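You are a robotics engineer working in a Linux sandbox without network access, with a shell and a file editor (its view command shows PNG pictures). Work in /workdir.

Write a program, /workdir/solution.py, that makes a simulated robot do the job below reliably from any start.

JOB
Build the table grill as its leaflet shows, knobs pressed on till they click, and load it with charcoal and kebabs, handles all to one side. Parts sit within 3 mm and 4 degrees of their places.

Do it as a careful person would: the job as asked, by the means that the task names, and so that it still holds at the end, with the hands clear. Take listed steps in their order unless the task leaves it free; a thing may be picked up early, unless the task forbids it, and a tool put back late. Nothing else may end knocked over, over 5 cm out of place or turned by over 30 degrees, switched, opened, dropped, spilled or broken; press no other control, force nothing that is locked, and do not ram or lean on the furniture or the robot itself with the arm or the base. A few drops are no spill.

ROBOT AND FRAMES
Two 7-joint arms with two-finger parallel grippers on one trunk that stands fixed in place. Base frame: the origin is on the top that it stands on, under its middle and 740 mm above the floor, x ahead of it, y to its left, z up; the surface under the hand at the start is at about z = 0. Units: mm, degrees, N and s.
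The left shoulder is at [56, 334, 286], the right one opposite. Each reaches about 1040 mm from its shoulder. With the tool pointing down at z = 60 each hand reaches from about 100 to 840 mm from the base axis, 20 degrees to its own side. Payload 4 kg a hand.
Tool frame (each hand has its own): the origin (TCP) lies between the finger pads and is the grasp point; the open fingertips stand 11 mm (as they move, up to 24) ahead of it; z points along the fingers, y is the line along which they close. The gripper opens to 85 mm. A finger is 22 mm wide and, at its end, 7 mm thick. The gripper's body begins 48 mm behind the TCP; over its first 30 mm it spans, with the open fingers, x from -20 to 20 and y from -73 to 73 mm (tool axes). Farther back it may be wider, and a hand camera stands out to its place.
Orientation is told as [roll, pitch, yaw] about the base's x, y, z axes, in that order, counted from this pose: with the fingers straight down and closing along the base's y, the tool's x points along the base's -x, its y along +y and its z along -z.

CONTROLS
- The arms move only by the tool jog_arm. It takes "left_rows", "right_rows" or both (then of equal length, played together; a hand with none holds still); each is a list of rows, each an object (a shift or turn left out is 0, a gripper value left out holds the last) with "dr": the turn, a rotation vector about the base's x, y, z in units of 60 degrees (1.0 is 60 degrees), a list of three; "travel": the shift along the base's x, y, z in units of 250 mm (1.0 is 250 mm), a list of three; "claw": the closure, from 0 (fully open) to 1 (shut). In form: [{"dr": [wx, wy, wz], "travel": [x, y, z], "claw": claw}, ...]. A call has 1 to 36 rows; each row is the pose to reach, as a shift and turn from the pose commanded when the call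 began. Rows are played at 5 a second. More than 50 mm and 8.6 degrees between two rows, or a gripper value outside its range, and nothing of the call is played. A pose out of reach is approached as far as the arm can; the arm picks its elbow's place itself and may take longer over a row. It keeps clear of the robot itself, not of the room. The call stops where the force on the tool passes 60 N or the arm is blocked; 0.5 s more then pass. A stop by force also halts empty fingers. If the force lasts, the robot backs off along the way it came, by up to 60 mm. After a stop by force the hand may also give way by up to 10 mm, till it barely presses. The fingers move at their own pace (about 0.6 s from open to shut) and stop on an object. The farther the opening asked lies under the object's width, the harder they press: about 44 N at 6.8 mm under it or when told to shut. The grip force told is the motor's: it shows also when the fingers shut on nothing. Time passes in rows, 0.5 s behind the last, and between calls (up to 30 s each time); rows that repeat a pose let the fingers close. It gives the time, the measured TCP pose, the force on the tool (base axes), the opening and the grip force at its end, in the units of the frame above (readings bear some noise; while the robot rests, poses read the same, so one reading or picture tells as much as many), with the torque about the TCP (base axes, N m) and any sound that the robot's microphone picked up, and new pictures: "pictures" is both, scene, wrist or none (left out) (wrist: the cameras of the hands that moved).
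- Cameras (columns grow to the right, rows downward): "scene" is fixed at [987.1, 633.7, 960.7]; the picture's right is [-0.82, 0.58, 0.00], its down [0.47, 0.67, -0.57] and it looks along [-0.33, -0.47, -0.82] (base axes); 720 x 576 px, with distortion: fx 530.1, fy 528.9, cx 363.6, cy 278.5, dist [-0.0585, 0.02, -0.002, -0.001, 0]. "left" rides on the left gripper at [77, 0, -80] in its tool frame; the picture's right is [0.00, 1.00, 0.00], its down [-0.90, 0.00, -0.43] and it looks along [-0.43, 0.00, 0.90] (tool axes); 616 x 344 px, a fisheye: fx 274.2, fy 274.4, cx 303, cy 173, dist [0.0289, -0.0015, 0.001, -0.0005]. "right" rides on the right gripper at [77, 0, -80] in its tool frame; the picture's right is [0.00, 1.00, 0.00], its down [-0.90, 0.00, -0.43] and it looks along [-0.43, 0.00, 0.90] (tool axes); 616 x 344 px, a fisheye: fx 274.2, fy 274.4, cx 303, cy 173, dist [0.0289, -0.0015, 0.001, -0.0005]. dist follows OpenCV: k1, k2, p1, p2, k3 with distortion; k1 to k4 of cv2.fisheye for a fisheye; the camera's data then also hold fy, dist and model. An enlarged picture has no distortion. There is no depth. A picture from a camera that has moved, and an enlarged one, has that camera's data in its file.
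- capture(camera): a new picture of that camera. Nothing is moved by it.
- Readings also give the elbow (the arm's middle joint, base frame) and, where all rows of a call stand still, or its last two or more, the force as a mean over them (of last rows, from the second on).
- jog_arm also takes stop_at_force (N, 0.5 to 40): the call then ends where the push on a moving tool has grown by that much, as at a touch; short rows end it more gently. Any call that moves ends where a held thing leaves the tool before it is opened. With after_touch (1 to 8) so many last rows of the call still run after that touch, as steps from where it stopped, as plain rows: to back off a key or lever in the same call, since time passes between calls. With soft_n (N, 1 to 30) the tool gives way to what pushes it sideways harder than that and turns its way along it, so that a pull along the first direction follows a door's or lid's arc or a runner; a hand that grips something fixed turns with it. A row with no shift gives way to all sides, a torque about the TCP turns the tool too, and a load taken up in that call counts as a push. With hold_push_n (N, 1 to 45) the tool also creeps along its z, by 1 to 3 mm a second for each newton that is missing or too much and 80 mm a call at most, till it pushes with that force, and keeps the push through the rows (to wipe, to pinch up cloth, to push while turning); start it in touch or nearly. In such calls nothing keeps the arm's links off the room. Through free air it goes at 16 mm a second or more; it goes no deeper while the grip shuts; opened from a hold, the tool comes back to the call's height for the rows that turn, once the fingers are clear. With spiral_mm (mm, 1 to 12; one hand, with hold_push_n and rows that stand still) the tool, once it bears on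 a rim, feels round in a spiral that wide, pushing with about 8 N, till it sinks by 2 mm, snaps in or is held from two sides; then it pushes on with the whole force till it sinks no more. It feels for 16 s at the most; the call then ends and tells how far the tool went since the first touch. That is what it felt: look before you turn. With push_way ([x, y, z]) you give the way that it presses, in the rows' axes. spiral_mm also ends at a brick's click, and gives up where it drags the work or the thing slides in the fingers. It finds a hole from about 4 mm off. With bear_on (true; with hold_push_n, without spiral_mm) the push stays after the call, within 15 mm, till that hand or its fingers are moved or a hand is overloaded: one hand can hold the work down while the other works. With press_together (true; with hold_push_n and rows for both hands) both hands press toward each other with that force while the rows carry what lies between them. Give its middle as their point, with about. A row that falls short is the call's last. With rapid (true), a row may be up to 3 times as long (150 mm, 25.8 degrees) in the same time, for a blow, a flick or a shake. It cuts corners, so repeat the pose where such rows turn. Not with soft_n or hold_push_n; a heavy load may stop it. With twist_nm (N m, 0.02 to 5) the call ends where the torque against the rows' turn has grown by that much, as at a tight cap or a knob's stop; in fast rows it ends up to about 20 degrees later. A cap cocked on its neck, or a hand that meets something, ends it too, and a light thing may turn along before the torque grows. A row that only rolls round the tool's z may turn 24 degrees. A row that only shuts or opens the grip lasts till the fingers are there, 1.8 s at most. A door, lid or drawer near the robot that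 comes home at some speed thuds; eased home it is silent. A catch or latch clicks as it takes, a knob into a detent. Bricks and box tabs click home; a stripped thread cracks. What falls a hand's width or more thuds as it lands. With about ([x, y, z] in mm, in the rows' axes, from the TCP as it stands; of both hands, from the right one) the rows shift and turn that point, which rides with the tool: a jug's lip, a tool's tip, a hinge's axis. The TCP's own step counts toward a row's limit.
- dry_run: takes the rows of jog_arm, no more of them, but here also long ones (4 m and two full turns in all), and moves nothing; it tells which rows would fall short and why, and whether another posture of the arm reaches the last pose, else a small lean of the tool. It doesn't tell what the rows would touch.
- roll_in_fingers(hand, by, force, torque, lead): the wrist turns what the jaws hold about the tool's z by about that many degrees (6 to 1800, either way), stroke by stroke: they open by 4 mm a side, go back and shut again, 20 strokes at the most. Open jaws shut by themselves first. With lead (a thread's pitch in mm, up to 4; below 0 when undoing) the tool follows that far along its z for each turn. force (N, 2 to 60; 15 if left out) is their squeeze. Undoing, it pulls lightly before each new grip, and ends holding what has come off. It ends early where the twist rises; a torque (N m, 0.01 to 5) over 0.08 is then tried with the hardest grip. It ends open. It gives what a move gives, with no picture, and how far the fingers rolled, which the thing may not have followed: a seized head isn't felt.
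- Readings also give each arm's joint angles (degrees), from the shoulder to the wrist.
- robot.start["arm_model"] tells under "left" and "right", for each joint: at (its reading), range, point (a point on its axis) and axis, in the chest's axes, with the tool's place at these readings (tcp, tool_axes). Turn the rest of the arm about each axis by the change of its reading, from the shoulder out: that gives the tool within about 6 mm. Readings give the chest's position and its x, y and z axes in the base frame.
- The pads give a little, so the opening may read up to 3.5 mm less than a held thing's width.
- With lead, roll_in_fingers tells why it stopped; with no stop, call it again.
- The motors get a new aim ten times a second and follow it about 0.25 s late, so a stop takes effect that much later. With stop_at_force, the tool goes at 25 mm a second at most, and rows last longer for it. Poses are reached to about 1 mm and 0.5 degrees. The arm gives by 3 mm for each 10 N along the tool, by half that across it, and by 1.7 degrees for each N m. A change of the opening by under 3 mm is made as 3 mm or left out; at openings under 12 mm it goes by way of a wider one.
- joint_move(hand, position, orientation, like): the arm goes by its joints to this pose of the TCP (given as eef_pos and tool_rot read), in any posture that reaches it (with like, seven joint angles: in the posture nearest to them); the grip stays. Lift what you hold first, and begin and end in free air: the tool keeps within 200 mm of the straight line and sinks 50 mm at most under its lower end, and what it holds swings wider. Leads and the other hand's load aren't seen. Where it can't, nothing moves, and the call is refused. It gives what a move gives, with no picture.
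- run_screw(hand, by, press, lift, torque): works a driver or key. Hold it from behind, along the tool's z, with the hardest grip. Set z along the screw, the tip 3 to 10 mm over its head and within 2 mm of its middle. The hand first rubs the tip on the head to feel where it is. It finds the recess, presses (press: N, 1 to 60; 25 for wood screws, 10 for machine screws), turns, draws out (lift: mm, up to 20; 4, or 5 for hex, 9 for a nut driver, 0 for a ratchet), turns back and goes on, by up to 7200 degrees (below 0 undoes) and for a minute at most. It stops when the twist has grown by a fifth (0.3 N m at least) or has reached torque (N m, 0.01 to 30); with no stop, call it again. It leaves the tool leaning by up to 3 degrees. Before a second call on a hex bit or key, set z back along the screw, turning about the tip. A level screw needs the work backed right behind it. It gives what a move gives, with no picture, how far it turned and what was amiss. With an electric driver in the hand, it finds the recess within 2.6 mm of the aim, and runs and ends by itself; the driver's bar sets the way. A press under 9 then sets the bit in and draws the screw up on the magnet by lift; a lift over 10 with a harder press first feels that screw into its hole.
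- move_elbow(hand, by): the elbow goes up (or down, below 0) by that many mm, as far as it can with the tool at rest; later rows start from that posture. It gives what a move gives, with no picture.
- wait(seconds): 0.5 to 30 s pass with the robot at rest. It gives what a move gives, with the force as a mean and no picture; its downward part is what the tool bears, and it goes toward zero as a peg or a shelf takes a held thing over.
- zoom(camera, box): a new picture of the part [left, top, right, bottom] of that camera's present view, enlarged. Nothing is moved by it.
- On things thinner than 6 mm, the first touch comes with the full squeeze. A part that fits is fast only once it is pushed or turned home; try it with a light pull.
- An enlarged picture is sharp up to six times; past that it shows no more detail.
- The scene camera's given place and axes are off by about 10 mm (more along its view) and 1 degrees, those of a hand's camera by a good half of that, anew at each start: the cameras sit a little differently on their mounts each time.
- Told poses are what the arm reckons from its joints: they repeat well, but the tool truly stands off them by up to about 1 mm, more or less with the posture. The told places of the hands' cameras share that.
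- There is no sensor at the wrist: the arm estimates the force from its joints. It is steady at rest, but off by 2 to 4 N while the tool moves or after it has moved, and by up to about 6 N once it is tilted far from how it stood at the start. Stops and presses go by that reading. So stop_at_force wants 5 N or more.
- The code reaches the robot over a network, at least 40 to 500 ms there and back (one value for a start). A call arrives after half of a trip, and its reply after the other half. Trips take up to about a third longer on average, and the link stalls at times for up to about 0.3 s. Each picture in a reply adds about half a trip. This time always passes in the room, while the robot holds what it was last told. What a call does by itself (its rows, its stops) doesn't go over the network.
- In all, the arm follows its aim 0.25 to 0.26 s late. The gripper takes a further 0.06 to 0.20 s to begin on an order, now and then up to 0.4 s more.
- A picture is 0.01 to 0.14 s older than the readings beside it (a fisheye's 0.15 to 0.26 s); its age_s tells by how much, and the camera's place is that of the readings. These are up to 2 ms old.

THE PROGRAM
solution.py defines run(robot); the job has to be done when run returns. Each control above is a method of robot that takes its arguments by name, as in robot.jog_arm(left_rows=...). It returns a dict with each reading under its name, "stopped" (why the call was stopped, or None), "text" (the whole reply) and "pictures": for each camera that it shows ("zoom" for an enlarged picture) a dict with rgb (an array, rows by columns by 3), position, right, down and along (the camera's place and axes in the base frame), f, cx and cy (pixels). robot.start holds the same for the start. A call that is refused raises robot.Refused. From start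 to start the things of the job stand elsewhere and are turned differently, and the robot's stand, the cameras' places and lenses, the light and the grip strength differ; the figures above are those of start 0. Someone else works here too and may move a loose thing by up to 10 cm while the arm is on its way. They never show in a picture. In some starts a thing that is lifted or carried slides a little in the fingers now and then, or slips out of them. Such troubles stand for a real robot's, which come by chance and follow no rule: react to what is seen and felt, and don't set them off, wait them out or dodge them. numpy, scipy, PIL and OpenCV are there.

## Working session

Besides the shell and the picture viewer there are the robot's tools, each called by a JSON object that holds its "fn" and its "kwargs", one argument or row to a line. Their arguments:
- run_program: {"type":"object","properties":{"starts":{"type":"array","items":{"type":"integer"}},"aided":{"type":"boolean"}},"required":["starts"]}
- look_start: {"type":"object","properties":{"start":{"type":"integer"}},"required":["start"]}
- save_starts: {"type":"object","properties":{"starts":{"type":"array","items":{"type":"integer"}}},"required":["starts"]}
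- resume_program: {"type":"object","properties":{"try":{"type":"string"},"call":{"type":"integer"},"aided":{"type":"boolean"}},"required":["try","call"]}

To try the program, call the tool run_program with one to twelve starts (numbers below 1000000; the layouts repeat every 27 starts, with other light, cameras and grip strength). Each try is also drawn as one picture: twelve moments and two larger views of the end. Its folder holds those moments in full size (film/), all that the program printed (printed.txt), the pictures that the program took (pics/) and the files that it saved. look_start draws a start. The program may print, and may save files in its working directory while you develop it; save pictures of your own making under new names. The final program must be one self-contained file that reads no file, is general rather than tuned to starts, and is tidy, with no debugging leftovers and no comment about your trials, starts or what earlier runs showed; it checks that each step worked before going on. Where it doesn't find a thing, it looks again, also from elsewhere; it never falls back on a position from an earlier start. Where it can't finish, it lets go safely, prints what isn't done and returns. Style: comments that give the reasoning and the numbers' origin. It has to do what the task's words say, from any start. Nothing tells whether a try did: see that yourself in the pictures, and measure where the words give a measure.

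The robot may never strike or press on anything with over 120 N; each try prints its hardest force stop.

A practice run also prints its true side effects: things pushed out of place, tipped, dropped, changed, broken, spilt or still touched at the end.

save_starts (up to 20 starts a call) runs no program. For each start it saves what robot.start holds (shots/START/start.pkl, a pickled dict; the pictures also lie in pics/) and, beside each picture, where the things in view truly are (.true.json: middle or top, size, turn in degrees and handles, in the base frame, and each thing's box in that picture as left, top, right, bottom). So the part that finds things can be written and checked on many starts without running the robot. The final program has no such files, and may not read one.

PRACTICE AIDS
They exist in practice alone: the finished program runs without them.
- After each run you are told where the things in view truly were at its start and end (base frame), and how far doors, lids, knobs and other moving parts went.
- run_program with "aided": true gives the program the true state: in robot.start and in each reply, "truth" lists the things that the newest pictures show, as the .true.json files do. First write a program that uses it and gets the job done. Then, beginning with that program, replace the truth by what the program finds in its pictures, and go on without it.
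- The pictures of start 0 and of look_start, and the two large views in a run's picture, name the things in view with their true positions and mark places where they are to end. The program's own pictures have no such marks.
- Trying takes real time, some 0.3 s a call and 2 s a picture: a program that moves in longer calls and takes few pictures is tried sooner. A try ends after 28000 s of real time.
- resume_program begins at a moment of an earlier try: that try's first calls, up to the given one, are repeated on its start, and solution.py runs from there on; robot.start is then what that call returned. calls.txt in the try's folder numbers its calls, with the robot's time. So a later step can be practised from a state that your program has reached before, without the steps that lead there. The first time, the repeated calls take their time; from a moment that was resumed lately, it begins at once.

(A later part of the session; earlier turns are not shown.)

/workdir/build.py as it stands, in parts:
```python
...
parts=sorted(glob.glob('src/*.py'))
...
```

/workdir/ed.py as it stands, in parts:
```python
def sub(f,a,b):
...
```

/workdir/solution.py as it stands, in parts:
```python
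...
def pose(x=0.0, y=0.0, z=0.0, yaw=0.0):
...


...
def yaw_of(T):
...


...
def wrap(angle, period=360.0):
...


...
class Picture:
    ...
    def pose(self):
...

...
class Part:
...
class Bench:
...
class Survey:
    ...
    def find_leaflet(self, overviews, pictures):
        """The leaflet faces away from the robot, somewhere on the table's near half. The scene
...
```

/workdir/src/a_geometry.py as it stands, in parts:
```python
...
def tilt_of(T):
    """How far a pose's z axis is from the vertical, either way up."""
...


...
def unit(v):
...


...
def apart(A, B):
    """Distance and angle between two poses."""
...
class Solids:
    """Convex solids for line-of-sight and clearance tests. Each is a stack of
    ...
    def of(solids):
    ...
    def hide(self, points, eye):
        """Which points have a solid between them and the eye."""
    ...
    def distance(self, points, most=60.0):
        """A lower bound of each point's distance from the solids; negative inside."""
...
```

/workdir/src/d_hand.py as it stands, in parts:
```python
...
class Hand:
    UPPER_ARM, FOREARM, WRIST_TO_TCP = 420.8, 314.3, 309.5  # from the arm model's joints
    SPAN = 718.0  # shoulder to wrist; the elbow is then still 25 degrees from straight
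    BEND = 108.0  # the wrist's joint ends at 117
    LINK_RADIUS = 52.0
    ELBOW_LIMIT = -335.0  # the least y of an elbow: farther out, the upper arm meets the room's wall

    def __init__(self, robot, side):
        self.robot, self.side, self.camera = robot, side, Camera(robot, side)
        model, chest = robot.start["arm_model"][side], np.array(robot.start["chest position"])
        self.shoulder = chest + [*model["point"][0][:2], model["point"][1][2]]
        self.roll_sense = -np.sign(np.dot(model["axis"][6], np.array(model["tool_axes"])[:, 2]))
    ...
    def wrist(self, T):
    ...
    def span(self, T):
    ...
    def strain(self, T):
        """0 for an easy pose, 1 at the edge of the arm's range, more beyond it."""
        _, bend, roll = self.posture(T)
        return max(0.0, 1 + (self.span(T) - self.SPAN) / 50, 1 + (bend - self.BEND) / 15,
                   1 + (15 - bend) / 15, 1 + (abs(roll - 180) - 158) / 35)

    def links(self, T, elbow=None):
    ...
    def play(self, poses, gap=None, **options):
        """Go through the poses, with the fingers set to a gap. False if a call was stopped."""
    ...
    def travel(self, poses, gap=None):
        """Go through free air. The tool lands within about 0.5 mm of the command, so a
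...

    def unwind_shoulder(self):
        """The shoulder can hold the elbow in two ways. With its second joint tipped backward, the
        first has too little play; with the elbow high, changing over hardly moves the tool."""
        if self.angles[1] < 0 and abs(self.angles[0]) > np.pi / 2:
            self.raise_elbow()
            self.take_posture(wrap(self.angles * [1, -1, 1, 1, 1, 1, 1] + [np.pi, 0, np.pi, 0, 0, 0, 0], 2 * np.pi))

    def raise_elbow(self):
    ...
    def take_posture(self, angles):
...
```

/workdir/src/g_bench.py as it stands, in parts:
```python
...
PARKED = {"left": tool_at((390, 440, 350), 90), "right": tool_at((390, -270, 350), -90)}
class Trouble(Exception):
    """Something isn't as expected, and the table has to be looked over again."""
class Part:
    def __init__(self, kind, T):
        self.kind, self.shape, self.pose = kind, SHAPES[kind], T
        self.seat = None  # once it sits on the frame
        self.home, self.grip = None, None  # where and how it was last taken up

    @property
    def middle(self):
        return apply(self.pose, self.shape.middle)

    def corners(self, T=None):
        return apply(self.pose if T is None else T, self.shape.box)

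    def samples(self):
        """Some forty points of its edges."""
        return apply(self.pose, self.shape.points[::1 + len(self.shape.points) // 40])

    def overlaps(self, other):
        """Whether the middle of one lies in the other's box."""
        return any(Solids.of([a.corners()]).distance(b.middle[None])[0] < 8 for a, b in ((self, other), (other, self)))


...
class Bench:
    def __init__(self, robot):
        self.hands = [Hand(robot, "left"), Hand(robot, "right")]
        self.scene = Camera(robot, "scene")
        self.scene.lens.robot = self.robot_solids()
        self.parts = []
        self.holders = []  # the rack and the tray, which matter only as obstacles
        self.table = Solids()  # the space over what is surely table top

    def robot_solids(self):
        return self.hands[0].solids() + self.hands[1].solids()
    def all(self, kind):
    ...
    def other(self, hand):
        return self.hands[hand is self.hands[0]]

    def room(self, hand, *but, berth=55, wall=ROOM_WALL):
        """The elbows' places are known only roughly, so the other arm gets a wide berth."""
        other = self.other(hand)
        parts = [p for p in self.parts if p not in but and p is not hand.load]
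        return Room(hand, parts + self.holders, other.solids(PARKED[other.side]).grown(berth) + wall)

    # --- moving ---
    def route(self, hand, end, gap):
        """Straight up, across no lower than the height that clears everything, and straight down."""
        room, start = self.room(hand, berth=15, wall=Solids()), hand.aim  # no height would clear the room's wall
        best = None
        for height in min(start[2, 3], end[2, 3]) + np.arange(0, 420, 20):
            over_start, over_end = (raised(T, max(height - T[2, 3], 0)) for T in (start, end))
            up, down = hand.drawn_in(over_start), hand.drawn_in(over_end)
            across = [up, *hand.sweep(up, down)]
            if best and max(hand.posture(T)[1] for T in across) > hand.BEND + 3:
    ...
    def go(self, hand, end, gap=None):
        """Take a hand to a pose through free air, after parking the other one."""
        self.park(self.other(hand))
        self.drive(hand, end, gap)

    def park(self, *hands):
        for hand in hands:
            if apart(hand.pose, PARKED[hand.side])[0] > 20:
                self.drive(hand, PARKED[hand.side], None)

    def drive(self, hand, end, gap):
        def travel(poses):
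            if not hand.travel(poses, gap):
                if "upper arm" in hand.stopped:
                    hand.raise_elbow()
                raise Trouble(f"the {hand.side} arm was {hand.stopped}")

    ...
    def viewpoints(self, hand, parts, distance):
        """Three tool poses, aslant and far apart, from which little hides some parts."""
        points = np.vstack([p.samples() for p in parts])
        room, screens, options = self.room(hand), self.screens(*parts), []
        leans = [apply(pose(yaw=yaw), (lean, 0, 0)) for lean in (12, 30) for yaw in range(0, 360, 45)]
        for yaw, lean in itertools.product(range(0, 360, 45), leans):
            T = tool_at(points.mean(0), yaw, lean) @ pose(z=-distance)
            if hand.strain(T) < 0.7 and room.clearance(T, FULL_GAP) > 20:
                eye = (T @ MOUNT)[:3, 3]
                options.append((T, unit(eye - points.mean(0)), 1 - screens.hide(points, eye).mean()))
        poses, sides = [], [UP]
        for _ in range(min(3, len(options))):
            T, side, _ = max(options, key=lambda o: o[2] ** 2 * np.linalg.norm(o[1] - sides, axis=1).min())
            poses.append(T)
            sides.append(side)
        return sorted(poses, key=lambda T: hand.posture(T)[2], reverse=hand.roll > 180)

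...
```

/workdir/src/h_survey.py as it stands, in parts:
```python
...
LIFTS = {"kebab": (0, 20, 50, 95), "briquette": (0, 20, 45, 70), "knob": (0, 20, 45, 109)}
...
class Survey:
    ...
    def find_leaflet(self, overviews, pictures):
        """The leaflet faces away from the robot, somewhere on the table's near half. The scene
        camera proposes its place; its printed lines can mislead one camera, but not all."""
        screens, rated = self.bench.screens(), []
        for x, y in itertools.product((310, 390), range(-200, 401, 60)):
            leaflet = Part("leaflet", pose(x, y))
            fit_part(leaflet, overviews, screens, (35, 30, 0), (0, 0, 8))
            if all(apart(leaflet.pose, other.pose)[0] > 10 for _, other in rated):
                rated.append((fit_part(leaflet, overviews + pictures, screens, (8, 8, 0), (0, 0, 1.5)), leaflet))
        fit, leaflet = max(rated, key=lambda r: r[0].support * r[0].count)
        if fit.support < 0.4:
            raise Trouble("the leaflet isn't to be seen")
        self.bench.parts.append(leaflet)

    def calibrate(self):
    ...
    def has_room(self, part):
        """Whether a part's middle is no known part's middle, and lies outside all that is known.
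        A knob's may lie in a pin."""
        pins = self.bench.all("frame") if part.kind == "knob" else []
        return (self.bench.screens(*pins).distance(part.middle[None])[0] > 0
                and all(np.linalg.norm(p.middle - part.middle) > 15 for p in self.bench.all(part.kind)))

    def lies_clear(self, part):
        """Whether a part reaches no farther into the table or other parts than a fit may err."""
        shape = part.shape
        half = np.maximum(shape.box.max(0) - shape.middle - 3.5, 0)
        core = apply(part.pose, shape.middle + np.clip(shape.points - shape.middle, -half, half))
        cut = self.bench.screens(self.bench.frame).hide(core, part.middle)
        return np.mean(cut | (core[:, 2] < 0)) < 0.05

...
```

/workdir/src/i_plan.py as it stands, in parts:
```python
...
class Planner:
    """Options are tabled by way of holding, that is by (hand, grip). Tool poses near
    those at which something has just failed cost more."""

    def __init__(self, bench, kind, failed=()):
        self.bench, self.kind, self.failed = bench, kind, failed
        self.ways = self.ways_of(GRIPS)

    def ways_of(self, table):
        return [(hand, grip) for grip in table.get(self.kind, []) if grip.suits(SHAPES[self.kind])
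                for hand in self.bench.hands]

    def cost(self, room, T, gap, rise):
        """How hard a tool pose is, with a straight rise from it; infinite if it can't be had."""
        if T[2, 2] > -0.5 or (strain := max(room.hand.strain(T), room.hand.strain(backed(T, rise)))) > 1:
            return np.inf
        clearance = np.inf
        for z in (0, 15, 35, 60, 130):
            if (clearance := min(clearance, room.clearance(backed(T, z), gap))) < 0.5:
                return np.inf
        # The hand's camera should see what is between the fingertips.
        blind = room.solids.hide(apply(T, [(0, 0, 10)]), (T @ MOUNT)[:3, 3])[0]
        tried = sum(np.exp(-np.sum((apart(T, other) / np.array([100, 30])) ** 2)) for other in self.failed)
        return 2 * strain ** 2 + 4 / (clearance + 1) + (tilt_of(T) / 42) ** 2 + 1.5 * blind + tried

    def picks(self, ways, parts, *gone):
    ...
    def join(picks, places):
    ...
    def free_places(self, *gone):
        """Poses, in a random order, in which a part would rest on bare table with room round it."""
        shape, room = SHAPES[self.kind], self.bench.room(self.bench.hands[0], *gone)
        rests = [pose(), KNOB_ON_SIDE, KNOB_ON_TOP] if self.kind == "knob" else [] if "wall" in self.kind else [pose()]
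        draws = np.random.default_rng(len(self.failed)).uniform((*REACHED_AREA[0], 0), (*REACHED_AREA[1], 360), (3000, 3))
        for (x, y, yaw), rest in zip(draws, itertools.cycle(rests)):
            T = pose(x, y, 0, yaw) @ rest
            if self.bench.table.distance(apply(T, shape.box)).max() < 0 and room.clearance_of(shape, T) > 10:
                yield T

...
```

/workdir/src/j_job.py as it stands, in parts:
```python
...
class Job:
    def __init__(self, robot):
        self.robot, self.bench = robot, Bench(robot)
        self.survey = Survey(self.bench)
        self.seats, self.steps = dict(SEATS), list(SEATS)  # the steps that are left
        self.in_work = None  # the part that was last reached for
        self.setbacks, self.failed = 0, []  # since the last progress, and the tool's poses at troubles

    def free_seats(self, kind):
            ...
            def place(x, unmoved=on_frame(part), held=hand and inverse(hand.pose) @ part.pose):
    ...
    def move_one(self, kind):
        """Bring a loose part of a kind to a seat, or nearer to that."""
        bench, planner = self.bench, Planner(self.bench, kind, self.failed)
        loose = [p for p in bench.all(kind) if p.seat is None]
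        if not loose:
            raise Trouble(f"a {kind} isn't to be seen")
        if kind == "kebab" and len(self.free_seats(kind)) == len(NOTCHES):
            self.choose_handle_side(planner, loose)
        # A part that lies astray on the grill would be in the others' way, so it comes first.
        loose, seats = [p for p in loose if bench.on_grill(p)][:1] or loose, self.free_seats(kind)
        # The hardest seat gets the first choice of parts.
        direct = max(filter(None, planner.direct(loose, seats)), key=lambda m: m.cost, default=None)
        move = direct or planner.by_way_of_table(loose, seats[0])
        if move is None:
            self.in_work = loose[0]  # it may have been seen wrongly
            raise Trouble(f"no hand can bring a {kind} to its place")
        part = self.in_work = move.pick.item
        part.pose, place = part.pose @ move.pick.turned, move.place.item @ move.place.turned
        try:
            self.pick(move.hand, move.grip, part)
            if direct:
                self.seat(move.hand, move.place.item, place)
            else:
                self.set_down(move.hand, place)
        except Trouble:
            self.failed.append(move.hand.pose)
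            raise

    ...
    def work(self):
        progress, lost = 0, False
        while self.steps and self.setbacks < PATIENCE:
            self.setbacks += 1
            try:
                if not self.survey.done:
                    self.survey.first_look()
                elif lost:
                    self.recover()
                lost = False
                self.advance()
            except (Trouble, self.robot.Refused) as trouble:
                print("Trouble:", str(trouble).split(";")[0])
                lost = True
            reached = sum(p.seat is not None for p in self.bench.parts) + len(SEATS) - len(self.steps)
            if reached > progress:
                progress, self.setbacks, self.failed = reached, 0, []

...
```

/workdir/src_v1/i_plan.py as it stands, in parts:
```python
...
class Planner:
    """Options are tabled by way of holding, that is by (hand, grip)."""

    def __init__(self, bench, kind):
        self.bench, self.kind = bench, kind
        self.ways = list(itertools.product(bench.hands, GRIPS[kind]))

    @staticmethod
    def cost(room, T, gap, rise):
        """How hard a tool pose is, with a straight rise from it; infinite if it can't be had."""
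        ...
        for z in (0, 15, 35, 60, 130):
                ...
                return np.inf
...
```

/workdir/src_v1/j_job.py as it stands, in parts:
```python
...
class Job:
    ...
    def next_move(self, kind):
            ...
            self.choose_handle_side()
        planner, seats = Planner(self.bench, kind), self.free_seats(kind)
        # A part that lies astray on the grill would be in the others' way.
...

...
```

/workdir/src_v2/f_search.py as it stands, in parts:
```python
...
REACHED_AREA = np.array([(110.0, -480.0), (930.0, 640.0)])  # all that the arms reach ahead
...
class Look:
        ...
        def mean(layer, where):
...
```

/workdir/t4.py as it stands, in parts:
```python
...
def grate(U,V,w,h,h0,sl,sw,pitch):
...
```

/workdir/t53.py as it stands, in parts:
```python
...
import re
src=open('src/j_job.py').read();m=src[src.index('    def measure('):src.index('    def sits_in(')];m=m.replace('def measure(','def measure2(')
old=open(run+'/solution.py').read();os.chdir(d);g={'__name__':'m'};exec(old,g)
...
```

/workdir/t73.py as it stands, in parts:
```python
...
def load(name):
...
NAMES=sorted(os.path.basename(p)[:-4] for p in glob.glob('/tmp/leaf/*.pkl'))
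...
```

```bash
cd /workdir && ls /tmp/leaf | wc -l && time python t74.py 2>&1 | tee /tmp/t74.txt | cut -c1-150
```

```text
19
030_start72
    [375.1 107.5   2.2] 0.81 1188 merit 810 [82 55 95 29] [303, 207, 719, 169]
    [379.1 -23.1   1.6] 0.67 1249 merit 464 [21 66 87 37] [204, 339, 699, 182]
    [381.6 -99.6   1.6] 0.64 1139 merit 358 [16 64 81 36] [177, 365, 657, 167]
031_start61
    [350.2  25.2  -2.2] 0.71 1301 merit 629 [79 44 86 40] [249, 275, 745, 194]
    [ 344.8 -104.5   -2.4] 0.59 1150 merit 256 [ 8 65 73 42] [169, 358, 666, 185]
    [354.4 115.3  -2.6] 0.61 1276 merit 233 [59 24 73 32] [304, 219, 740, 182]
031_start62
    [380.5 -28.1  -3.4] 0.74 1271 merit 769 [92 56 87 44] [225, 355, 729, 198]
    [386.8  81.2  -3.6] 0.57 1291 merit 89 [74  2 66 28] [302, 239, 760, 184]
    [385.5  59.4  -3.6] 0.55 1359 merit 35 [62  3 68 30] [284, 263, 758, 194]
031_start63
    [345.7 101.1  -0.9] 0.65 1230 merit 566 [63 35 90 43] [271, 232, 727, 202]
    [347.2 211.   -0.9] 0.54 1164 merit 202 [72  7 71 24] [343, 188, 669, 156]
    [346.9 184.7  -0.9] 0.55 1214 merit 165 [56  8 76 25] [332, 187, 689, 177]
031_start64
    [347.4  55.9  -0.6] 0.67 1290 merit 522 [72 47 82 36] [255, 236, 730, 197]
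    [349.1 170.9  -0.6] 0.62 1268 merit 309 [70 44 71 20] [355, 238, 681, 167]
    [348.8 145.2  -0.8] 0.61 1270 merit 230 [59 35 73 23] [350, 227, 695, 172]
031_start66
    [344.7  15.6   0.2] 0.74 1257 merit 623 [45 50 97 38] [236, 234, 721, 192]
    [344.8 -90.7   0.2] 0.62 1113 merit 339 [ 5 67 79 44] [156, 341, 654, 198]
    [344.5 126.8   0.1] 0.65 1214 merit 328 [74 25 76 23] [294, 204, 714, 180]
031_start67
    [363.7 -21.6  -1.6] 0.75 1227 merit 698 [73 50 97 35] [205, 308, 688, 181]
    [ 360.6 -127.8   -1.5] 0.65 1036 merit 459 [ 8 73 86 46] [173, 378, 597, 165]
    [ 358.1 -228.7   -1.4] 0.57 900 merit 335 [17 86 68 51] [179, 347, 528, 139]
034_start40
    [363.7 -19.4  -1.7] 0.69 1319 merit 605 [41 57 95 37] [234, 339, 709, 205]
    [ 360.3 -128.    -1.5] 0.64 1101 merit 451 [ 8 74 85 42] [179, 377, 637, 188]
    [ 357.6 -228.5   -1.6] 0.56 1005 merit 325 [18 85 65 53] [208, 366, 586, 149]
034_start41
    [364.1 -16.2   2.6] 0.80 1222 merit 831 [63 70 97 42] [216, 256, 734, 159]
    [ 368.5 -120.9    2.2] 0.61 1149 merit 371 [ 5 71 79 42] [183, 367, 677, 158]
    [360.2  72.7   2.4] 0.65 1255 merit 301 [62  8 80 34] [267, 223, 750, 145]
034_start42
    [367.8 100.7  -5.3] 0.73 1248 merit 711 [36 73 97 41] [296, 251, 745, 175]
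    [389.6 308.2  -6.4] 0.70 1220 merit 427 [83 15 87  9] [364, 259, 661, 157]
    [375.9 186.8  -5.4] 0.65 1311 merit 323 [55  9 90 20] [361, 247, 708, 151]
034_start43
    [350.1  64.7   0.3] 0.72 1290 merit 617 [35 69 92 43] [290, 238, 744, 155]
    [349.8 179.3   0.2] 0.62 1209 merit 229 [70  7 75 21] [350, 227, 694, 136]
    [349.8 151.9   0.2] 0.63 1230 merit 220 [59  4 79 27] [333, 222, 714, 139]
034_start44
    [361.  139.    2.1] 0.73 1296 merit 759 [71 48 94 42] [336, 233, 732, 178]
    [357.3 249.1   1.8] 0.68 1237 merit 388 [72 17 85 25] [343, 269, 683, 147]
    [356.4 277.4   1.8] 0.65 1234 merit 280 [48 31 85 20] [355, 271, 674, 142]
034_start45
    [376.1 109.1   2.1] 0.82 1215 merit 964 [91 60 97 40] [302, 225, 740, 171]
    [379.2   0.9   1.9] 0.66 1254 merit 457 [15 68 87 41] [226, 264, 731, 182]
    [380.  -23.1   1.9] 0.66 1261 merit 420 [18 61 85 40] [198, 320, 720, 182]
035_start73
    [346.3  82.6   0.6] 0.79 1253 merit 845 [69 74 96 42] [242, 254, 706, 195]
    [347.2 -26.6   0.5] 0.59 1275 merit 319 [ 2 76 78 48] [237, 324, 666, 204]
    [345.1 192.9   0.6] 0.63 1336 merit 302 [80 10 78 22] [348, 278, 703, 171]
035_start74
    [374.   54.4  -0.9] 0.77 1333 merit 857 [96 47 92 42] [268, 263, 760, 190]
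    [371.6 -52.5  -1.1] 0.59 1237 merit 311 [ 8 68 74 44] [187, 364, 708, 190]
    [376.  166.5  -1. ] 0.62 1315 merit 298 [68 39 72 20] [354, 246, 715, 179]
035_start75
    [353.4  82.8   0.9] 0.70 1207 merit 598 [51 46 96 40] [286, 214, 691, 207]
    [351.5 193.8   0.9] 0.66 1182 merit 364 [73 27 81 20] [359, 211, 627, 185]
    [354.6 -26.2   0.7] 0.61 1247 merit 355 [10 75 80 43] [223, 300, 668, 208]
035_start76
    [394.9 106.7  -1.5] 0.72 1179 merit 538 [40 55 92 33] [291, 210, 732, 157]
    [398.1 217.5  -1.7] 0.68 1282 merit 447 [68 36 84 20] [340, 256, 687, 154]
    [397.4 191.8  -1.7] 0.66 1248 merit 382 [59 30 84 24] [330, 236, 699, 151]
035_start77
    [355.   80.3  -0.2] 0.72 1112 merit 568 [40 81 95 41] [265, 272, 535, 202]
    [355.  189.8  -0. ] 0.60 1063 merit 148 [73 23 74 22] [307, 262, 488, 179]
    [354.6 -28.5  -0.2] 0.50 1078 merit 139 [ 5 75 70 39] [234, 350, 524, 211]
035_start78
    [356.1  77.9   0.5] 0.67 1277 merit 619 [81 49 87 34] [288, 279, 683, 211]
    [355.8 -31.3   0. ] 0.52 1329 merit 110 [ 3 68 68 42] [265, 376, 681, 202]
    [355.6 158.9   0.2] 0.56 1266 merit 86 [57  7 75 26] [292, 263, 691, 186]
real	1m5.639s
user	1m28.297s
sys	0m0.237s
```

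```bash
cd /workdir && cat > t75.py <<'E'
import pickle,sys,glob,numpy as np,os
for run in sorted(glob.glob('runs/03[0-9]_start*')):
    if not os.path.exists(run+'/trace.pkl'): continue
    A={'left':[],'right':[]}
    with open(f'{run}/trace.pkl','rb') as h:
        while True:
            try: name,kw,r=pickle.load(h)
            except Exception: break
            if name=='jog_arm':
                s='left' if 'left_rows' in kw else 'right';A[s].append(r[s+'_joint angles']+r[s+'_eef_pos'])
    out=[]
    for s,a in A.items():
        a=np.array(a)
        if not len(a): continue
        big=np.abs(a[:,0])>90
        out.append('%s n%d fwd>90: %d back: %d  j1 %d..%d j4max %d'%(s,len(a),(big&(a[:,1]>0)).sum(),(big&(a[:,1]<0)).sum(),a[:,0].min(),a[:,0].max(),a[:,3].max()))
    print(run[5:],' | '.join(out),flush=True)
E
python t75.py
```

```text
030_start61 left n20 fwd>90: 0 back: 0  j1 -36..44 j4max 118 | right n49 fwd>90: 0 back: 0  j1 -19..52 j4max 103
030_start62 left n52 fwd>90: 0 back: 0  j1 -72..22 j4max 97 | right n93 fwd>90: 0 back: 0  j1 1..62 j4max 97
030_start63 left n20 fwd>90: 0 back: 0  j1 -38..39 j4max 103 | right n53 fwd>90: 0 back: 0  j1 -19..57 j4max 101
030_start64 left n96 fwd>90: 0 back: 0  j1 -18..60 j4max 97 | right n94 fwd>90: 0 back: 0  j1 -11..61 j4max 97
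030_start65 left n176 fwd>90: 0 back: 0  j1 -34..79 j4max 121 | right n71 fwd>90: 0 back: 0  j1 -5..59 j4max 101
030_start66 left n35 fwd>90: 0 back: 0  j1 -36..50 j4max 123 | right n46 fwd>90: 0 back: 0  j1 -2..56 j4max 103
030_start67 left n20 fwd>90: 0 back: 0  j1 -43..42 j4max 110 | right n50 fwd>90: 0 back: 0  j1 6..62 j4max 114
030_start68 left n19 fwd>90: 0 back: 0  j1 -12..56 j4max 116 | right n46 fwd>90: 0 back: 0  j1 -10..53 j4max 102
030_start69 left n151 fwd>90: 0 back: 0  j1 -62..54 j4max 117 | right n85 fwd>90: 0 back: 0  j1 0..56 j4max 113
030_start70 left n160 fwd>90: 0 back: 0  j1 -48..62 j4max 121 | right n72 fwd>90: 0 back: 0  j1 -3..73 j4max 117
030_start71 left n20 fwd>90: 0 back: 0  j1 -22..52 j4max 115 | right n56 fwd>90: 0 back: 0  j1 -1..74 j4max 111
030_start72 left n147 fwd>90: 0 back: 0  j1 -39..69 j4max 117 | right n65 fwd>90: 0 back: 0  j1 -3..56 j4max 124
031_start61 left n159 fwd>90: 0 back: 0  j1 -58..66 j4max 119 | right n91 fwd>90: 0 back: 0  j1 -19..71 j4max 103
031_start62 left n140 fwd>90: 0 back: 0  j1 -44..61 j4max 121 | right n101 fwd>90: 0 back: 0  j1 -2..65 j4max 107
031_start63 left n157 fwd>90: 0 back: 0  j1 -38..72 j4max 115 | right n64 fwd>90: 0 back: 0  j1 -19..55 j4max 101
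031_start64 left n116 fwd>90: 1 back: 0  j1 -16..96 j4max 121 | right n104 fwd>90: 0 back: 0  j1 -11..71 j4max 112
031_start66 left n141 fwd>90: 0 back: 0  j1 -36..50 j4max 122 | right n79 fwd>90: 0 back: 0  j1 0..55 j4max 99
031_start67 left n121 fwd>90: 0 back: 0  j1 -43..72 j4max 120 | right n112 fwd>90: 0 back: 0  j1 3..82 j4max 114
034_start40 left n121 fwd>90: 0 back: 0  j1 -34..58 j4max 120 | right n105 fwd>90: 0 back: 0  j1 -9..80 j4max 114
034_start41 left n153 fwd>90: 0 back: 0  j1 -56..52 j4max 109 | right n78 fwd>90: 0 back: 0  j1 3..57 j4max 104
034_start42 left n136 fwd>90: 0 back: 0  j1 -35..84 j4max 119 | right n78 fwd>90: 0 back: 0  j1 1..86 j4max 112
034_start43 left n159 fwd>90: 0 back: 0  j1 -42..62 j4max 121 | right n70 fwd>90: 0 back: 0  j1 2..54 j4max 106
034_start44 left n198 fwd>90: 0 back: 0  j1 -44..66 j4max 118 | right n78 fwd>90: 0 back: 0  j1 -2..80 j4max 112
034_start45 left n108 fwd>90: 0 back: 0  j1 -41..49 j4max 117 | right n104 fwd>90: 0 back: 0  j1 0..85 j4max 124
035_start73 left n208 fwd>90: 0 back: 0  j1 -55..73 j4max 139 | right n158 fwd>90: 0 back: 0  j1 -7..62 j4max 112
035_start74 left n183 fwd>90: 0 back: 150  j1 -175..52 j4max 144 | right n151 fwd>90: 0 back: 0  j1 0..64 j4max 115
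035_start75 left n138 fwd>90: 0 back: 79  j1 -175..51 j4max 145 | right n106 fwd>90: 0 back: 0  j1 -1..66 j4max 116
035_start76 left n166 fwd>90: 0 back: 0  j1 -37..57 j4max 123 | right n93 fwd>90: 0 back: 0  j1 -14..66 j4max 97
035_start77 left n259 fwd>90: 1 back: 174  j1 -172..55 j4max 139 | right n79 fwd>90: 0 back: 0  j1 0..67 j4max 98
035_start78 left n455 fwd>90: 1 back: 249  j1 -56..175 j4max 141 | right n196 fwd>90: 0 back: 0  j1 0..67 j4max 98
```

```bash
cd /workdir && rm -rf src_v3 && cp -r src src_v3 && cat > /tmp/e1.py <<'E'
from ed import sub
sub('d_hand.py','''        return max(0.0, 1 + (self.span(T) - self.SPAN) / 50, 1 + (bend - self.BEND) / 15,
                   1 + (15 - bend) / 15, 1 + (abs(roll - 180) - 158) / 35)
''','''        out = np.linalg.norm((self.wrist(T) - self.shoulder)[:2])
        return max(0.0, 1 + (self.span(T) - self.SPAN) / 50, 1 + (self.FOLDED - out) / 50,
                   1 + (bend - self.BEND) / 15, 1 + (15 - bend) / 15, 1 + (abs(roll - 180) - 158) / 35)
''')
sub('d_hand.py','''    BEND = 108.0 ''','''    FOLDED = 255.0  # the same at its least; the elbow's joint ends at 145 degrees
    BEND = 108.0 ''')
sub('d_hand.py','''    def unwind_shoulder(self):
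        """The shoulder can hold the elbow in two ways. With its second joint tipped backward, the
        first has too little play; with the elbow high, changing over hardly moves the tool."""
        if self.angles[1] < 0 and abs(self.angles[0]) > np.pi / 2:
''','''    @property
    def wound_up(self):
        """The shoulder can hold the elbow in two ways. Turned to the back, it has too little play."""
        return abs(self.angles[0]) > np.pi / 2

    def unwind_shoulder(self):
        """With the elbow high, changing from one way to the other hardly moves the tool."""
        if self.wound_up:
''')
sub('g_bench.py','''        self.table = Solids()  # the space over what is surely table top
''','''        self.table = Solids()  # the space over what is surely table top
        self.failed = []  # the tool poses at which something failed since the last progress
''')
sub('g_bench.py','''    # --- moving ---
''','''    def tried(self, T):
        """About 1 for each failure near a tool pose, so that the next try goes another way."""
        return sum(np.exp(-np.sum((apart(T, other) / np.array([100, 30])) ** 2)) for other in self.failed)

    # --- moving ---
''')
sub('g_bench.py','''        self.park(self.other(hand))
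        self.drive(hand, end, gap)
''','''        self.park(self.other(hand))
        if hand.wound_up and not hand.load:
            self.park(hand)
        self.drive(hand, end, gap)
''')
sub('g_bench.py','''                self.drive(hand, PARKED[hand.side], None)
''','''                self.drive(hand, PARKED[hand.side], None)
            hand.unwind_shoulder()
''')
sub('g_bench.py','''            if not hand.travel(poses, gap):
                if "upper arm"''','''            if not hand.travel(poses, gap):
                self.failed.append(end)
                if "upper arm"''')
sub('g_bench.py','''                options.append((T, unit(eye - points.mean(0)), 1 - screens.hide(points, eye).mean()))
''','''                worth = (1 - screens.hide(points, eye).mean()) / (1 + self.tried(T))
                options.append((T, unit(eye - points.mean(0)), worth))
''')
sub('i_plan.py','''    """Options are tabled by way of holding, that is by (hand, grip). Tool poses near
    those at which something has just failed cost more."""

    def __init__(self, bench, kind, failed=()):
        self.bench, self.kind, self.failed = bench, kind, failed
''','''    """Options are tabled by way of holding, that is by (hand, grip)."""

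    def __init__(self, bench, kind):
        self.bench, self.kind = bench, kind
''')
sub('i_plan.py','''        tried = sum(np.exp(-np.sum((apart(T, other) / np.array([100, 30])) ** 2)) for other in self.failed)
        return 2 * strain ** 2 + 4 / (clearance + 1) + (tilt_of(T) / 42) ** 2 + 1.5 * blind + tried
''','''        return 2 * strain ** 2 + 4 / (clearance + 1) + (tilt_of(T) / 42) ** 2 + 1.5 * blind + self.bench.tried(T)
''')
sub('i_plan.py','''        draws = np.random.default_rng(len(self.failed)).uniform((*REACHED_AREA[0], 0), (*REACHED_AREA[1], 360), (3000, 3))
''','''        rng = np.random.default_rng(len(self.bench.failed))
        draws = rng.uniform((*REACHED_AREA[0], 0), (*REACHED_AREA[1], 360), (3000, 3))
''')
sub('j_job.py','''        self.setbacks, self.failed = 0, []  # since the last progress, and the tool's poses at troubles
''','''        self.setbacks = 0  # since the last progress
''')
sub('j_job.py','Planner(self.bench, kind, self.failed)','Planner(self.bench, kind)')
sub('j_job.py','            self.failed.append(move.hand.pose)','            bench.failed.append(move.hand.pose)')
sub('j_job.py','progress, self.setbacks, self.failed = reached, 0, []','progress, self.setbacks, self.bench.failed = reached, 0, []')
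sub('h_survey.py','''        camera proposes its place; its printed lines can mislead one camera, but not all."""
        screens, rated = self.bench.screens(), []
''','''        camera proposes its place. The printed panels suit a sheet that is shifted by a panel's
        width too, so its place is the one where all four of its sides show."""
        def sides_shown(fit):
            _, y, z = np.vstack([s.shape.points[s.index] for s in fit.sights]).T
            hits = np.concatenate([s.hits for s in fit.sights])
            return np.prod([(hits[side].sum() + 1) / (side.sum() + 5) for side in (y < -209, y > 209, z < 1, z > 256)])

        screens, rated = self.bench.screens(), []
''')
sub('h_survey.py','''        fit, leaflet = max(rated, key=lambda r: r[0].support * r[0].count)
        if fit.support < 0.4:
            raise Trouble("the leaflet isn't to be seen")
        self.bench.parts.append(leaflet)
''','''        rated = [(sides_shown(fit), leaflet) for fit, leaflet in rated if fit.support > 0.4]
        if not rated:
            raise Trouble("the leaflet isn't to be seen")
        self.bench.parts.append(max(rated, key=lambda r: r[0])[1])
''')
sub('h_survey.py','''        A knob's may lie in a pin."""
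        pins = self.bench.all("frame") if part.kind == "knob" else []
        return (self.bench.screens(*pins).distance(part.middle[None])[0] > 0
                and all(np.linalg.norm(p.middle - part.middle) > 15 for p in self.bench.all(part.kind)))
''','''        A knob's may lie in a pin, and only a small part's in the hollow of pan or grate."""
        bench = self.bench
        known = bench.screens(*(bench.all("frame") if part.kind == "knob" else []))
        if part.kind not in LIFTS:
            known += Solids.of(p.corners() for p in bench.all("pan") + bench.all("grate"))
        return (known.distance(part.middle[None])[0] > 0
                and all(np.linalg.norm(p.middle - part.middle) > 15 for p in bench.all(part.kind)))
''')
sub('h_survey.py','''        cut = self.bench.screens(self.bench.frame).hide(core, part.middle)
''','''        cut = self.bench.screens(self.bench.frame, *self.bench.all("leaflet")).hide(core, part.middle)
''')
E
python /tmp/e1.py && grep -n "failed" src/*.py dev/*.py && cat dev/fault.py && sed -n 1,200p src/a_geometry.py | grep -n "class Solids" -A60 | head -90
```

```text
src/g_bench.py:80:        self.failed = []  # the tool poses at which something failed since the last progress
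src/g_bench.py:126:        return sum(np.exp(-np.sum((apart(T, other) / np.array([100, 30])) ** 2)) for other in self.failed)
src/g_bench.py:166:                self.failed.append(end)
src/i_plan.py:164:        rng = np.random.default_rng(len(self.bench.failed))
src/j_job.py:234:            bench.failed.append(move.hand.pose)
src/j_job.py:281:                progress, self.setbacks, self.bench.failed = reached, 0, []
# ---- development only: lets parts drop early in their carry ----
FAULTS={'pan':1,'grate':1,'knob':2,'briquette':1,'kebab':1};ROWS=(3,9)
_F={'armed':None}
def _fpick(r,j,h,g,p):
    if 'rng' not in _F: _F['rng']=np.random.default_rng(int(abs(REC.start['left_eef_pos'][0]*10+REC.start['pictures']['scene']['position'][0]*1000)))
    left=len(j.free_seats(p.kind));n=FAULTS.get(p.kind,0)
    if n and _F['rng'].random()<n/left and p.__dict__.get('dropped') is None and not _F.get('just'):
        FAULTS[p.kind]-=1;_F['armed']=(h,g,int(_F['rng'].integers(*ROWS)));_F['just']=1
    else: _F['just']=0
_wrap(Job,'pick',after=_fpick)
_ga=Recorder.__getattr__
def _fga(s,name):
    call=_ga(s,name)
    if name!='jog_arm' or not _F['armed']: return call
    def faulty(**kw):
        h,g,k=_F['armed'];key=h.side+'_rows'
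        if key not in kw or len(kw)>1: return call(**kw)
        _F['armed']=None;rows=kw[key][:k+2];k=min(k,len(rows)-1)
        for row in rows[k-1:]: row['claw']=1-min(g.width+8,85)/85
        call(**{key:rows})
        r=dict(call(**{key:[{'claw':1-g.shut/85}]*2}));r['stopped']='stopped in row %d: INJECTED drop'%k
        return r
    return faulty
Recorder.__getattr__=_fga
98:class Solids:
99-    """Convex solids for line-of-sight and clearance tests. Each is a stack of
100-    half-spaces, with a ball round it that spares most points the full test."""
101-
102-    def __init__(self, parts=()):
103-        self.parts = list(parts)
104-
105-    @staticmethod
106-    def of(solids):
107-        parts = []
108-        for corners in solids:
109-            middle = (corners.min(0) + corners.max(0)) / 2
110-            planes = np.unique(ConvexHull(corners).equations.round(6), axis=0)
111-            parts.append((planes, middle, np.linalg.norm(corners - middle, axis=1).max()))
112-        return Solids(parts)
113-
114-    def at(self, T):
115-        back = inverse(T)
116-        return Solids((planes @ back, apply(T, middle), radius) for planes, middle, radius in self.parts)
117-
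118-    def grown(self, by):
119-        return Solids((planes - [0, 0, 0, by], middle, radius + 2 * by) for planes, middle, radius in self.parts)
120-
121-    def __add__(self, other):
122-        return Solids(self.parts + other.parts)
123-
124-    def hide(self, points, eye):
125-        """Which points have a solid between them and the eye."""
126-        hidden = np.zeros(len(points), bool)
127-        lengths, rays = np.linalg.norm(eye - points, axis=1), unit(eye - points)
128-        for planes, middle, radius in self.parts:
129-            away = eye - middle
130-            near = np.flatnonzero((rays @ away) ** 2 > away @ away - radius ** 2)
131-            if len(near):
132-                height = points[near] @ planes[:, :3].T + planes[:, 3] + 0.02
133-                slope = rays[near] @ planes[:, :3].T
134-                t = -height / np.where(np.abs(slope) < 1e-9, 1e-9, slope)
135-                enter = np.where(slope < -1e-9, t, -np.inf).max(1)
136-                leave = np.where(slope >= -1e-9, t, np.inf).min(1)
137-                # A ray begins 0.3 mm off its point, so that a face doesn't hide its own edge.
138-                hidden[near] |= np.maximum(enter, 0.3) < np.minimum(leave, lengths[near])
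139-        return hidden
140-
141-    def distance(self, points, most=60.0):
142-        """A lower bound of each point's distance from the solids; negative inside."""
143-        best = np.full(len(points), most)
144-        low, high = points.min(0), points.max(0)
145-        for planes, middle, radius in self.parts:
146-            if np.linalg.norm(middle - np.clip(middle, low, high)) < radius + most:
147-                best = np.minimum(best, (planes[:, :3] @ points.T + planes[:, 3:]).max(0))
148-        return best
149-
150-
151-class Shape(Solids):
152-    """Solids with sample points along their edges, as a camera would see them. Marks
153-    are lines on a face, each given by its two ends and the face's normal."""
154-
155-    def __init__(self, solids, step=4.0, keep=None, marks=()):
156-        super().__init__(Solids.of(solids).parts)
157-        self.corners = np.vstack(solids)
158-        self.box = bounding_box(self.corners)
```

```bash
cd /workdir && cat > /tmp/e2.py <<'E'
from ed import sub
sub('d_hand.py','''    FOLDED = 255.0  # the same at its least; the elbow's joint ends at 145 degrees
''','''    FOLDED = 255.0  # the wrist keeps that far out from the shoulder, as the elbow bends by 145 degrees only
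''')
sub('d_hand.py','''            self.raise_elbow()
            self.take_posture(wrap(''','''            self.raise_elbow()
        if self.wound_up:
            self.take_posture(wrap(''')
E
python /tmp/e2.py && cat > t76.py <<'E'
from t73 import *
class B:
    def __init__(s,F): s.parts=[Part('frame',F)]
    screens=Bench.screens
for name in NAMES[::3]+['035_start76']:
    ov,pics,F=load(name);s=Survey(B(F));s.find_leaflet(ov,pics);l=s.bench.parts[-1];print(name,np.r_[l.pose[:2,3],yaw_of(l.pose)])
E
python t76.py && python build.py dev/log.py dev/trace.py dev/fault.py && python -m pyflakes solution.py 2>/dev/null | head
```

```text
030_start72 [375.1 107.5   2.3]
031_start63 [345.7 101.1  -0.9]
031_start67 [363.7 -21.6  -1.6]
034_start42 [367.8 100.7  -5.3]
034_start45 [376.1 109.1   2.1]
035_start75 [353.4  82.8   0.9]
035_start78 [356.1  77.9   0.5]
035_start76 [394.9 106.7  -1.5]
```

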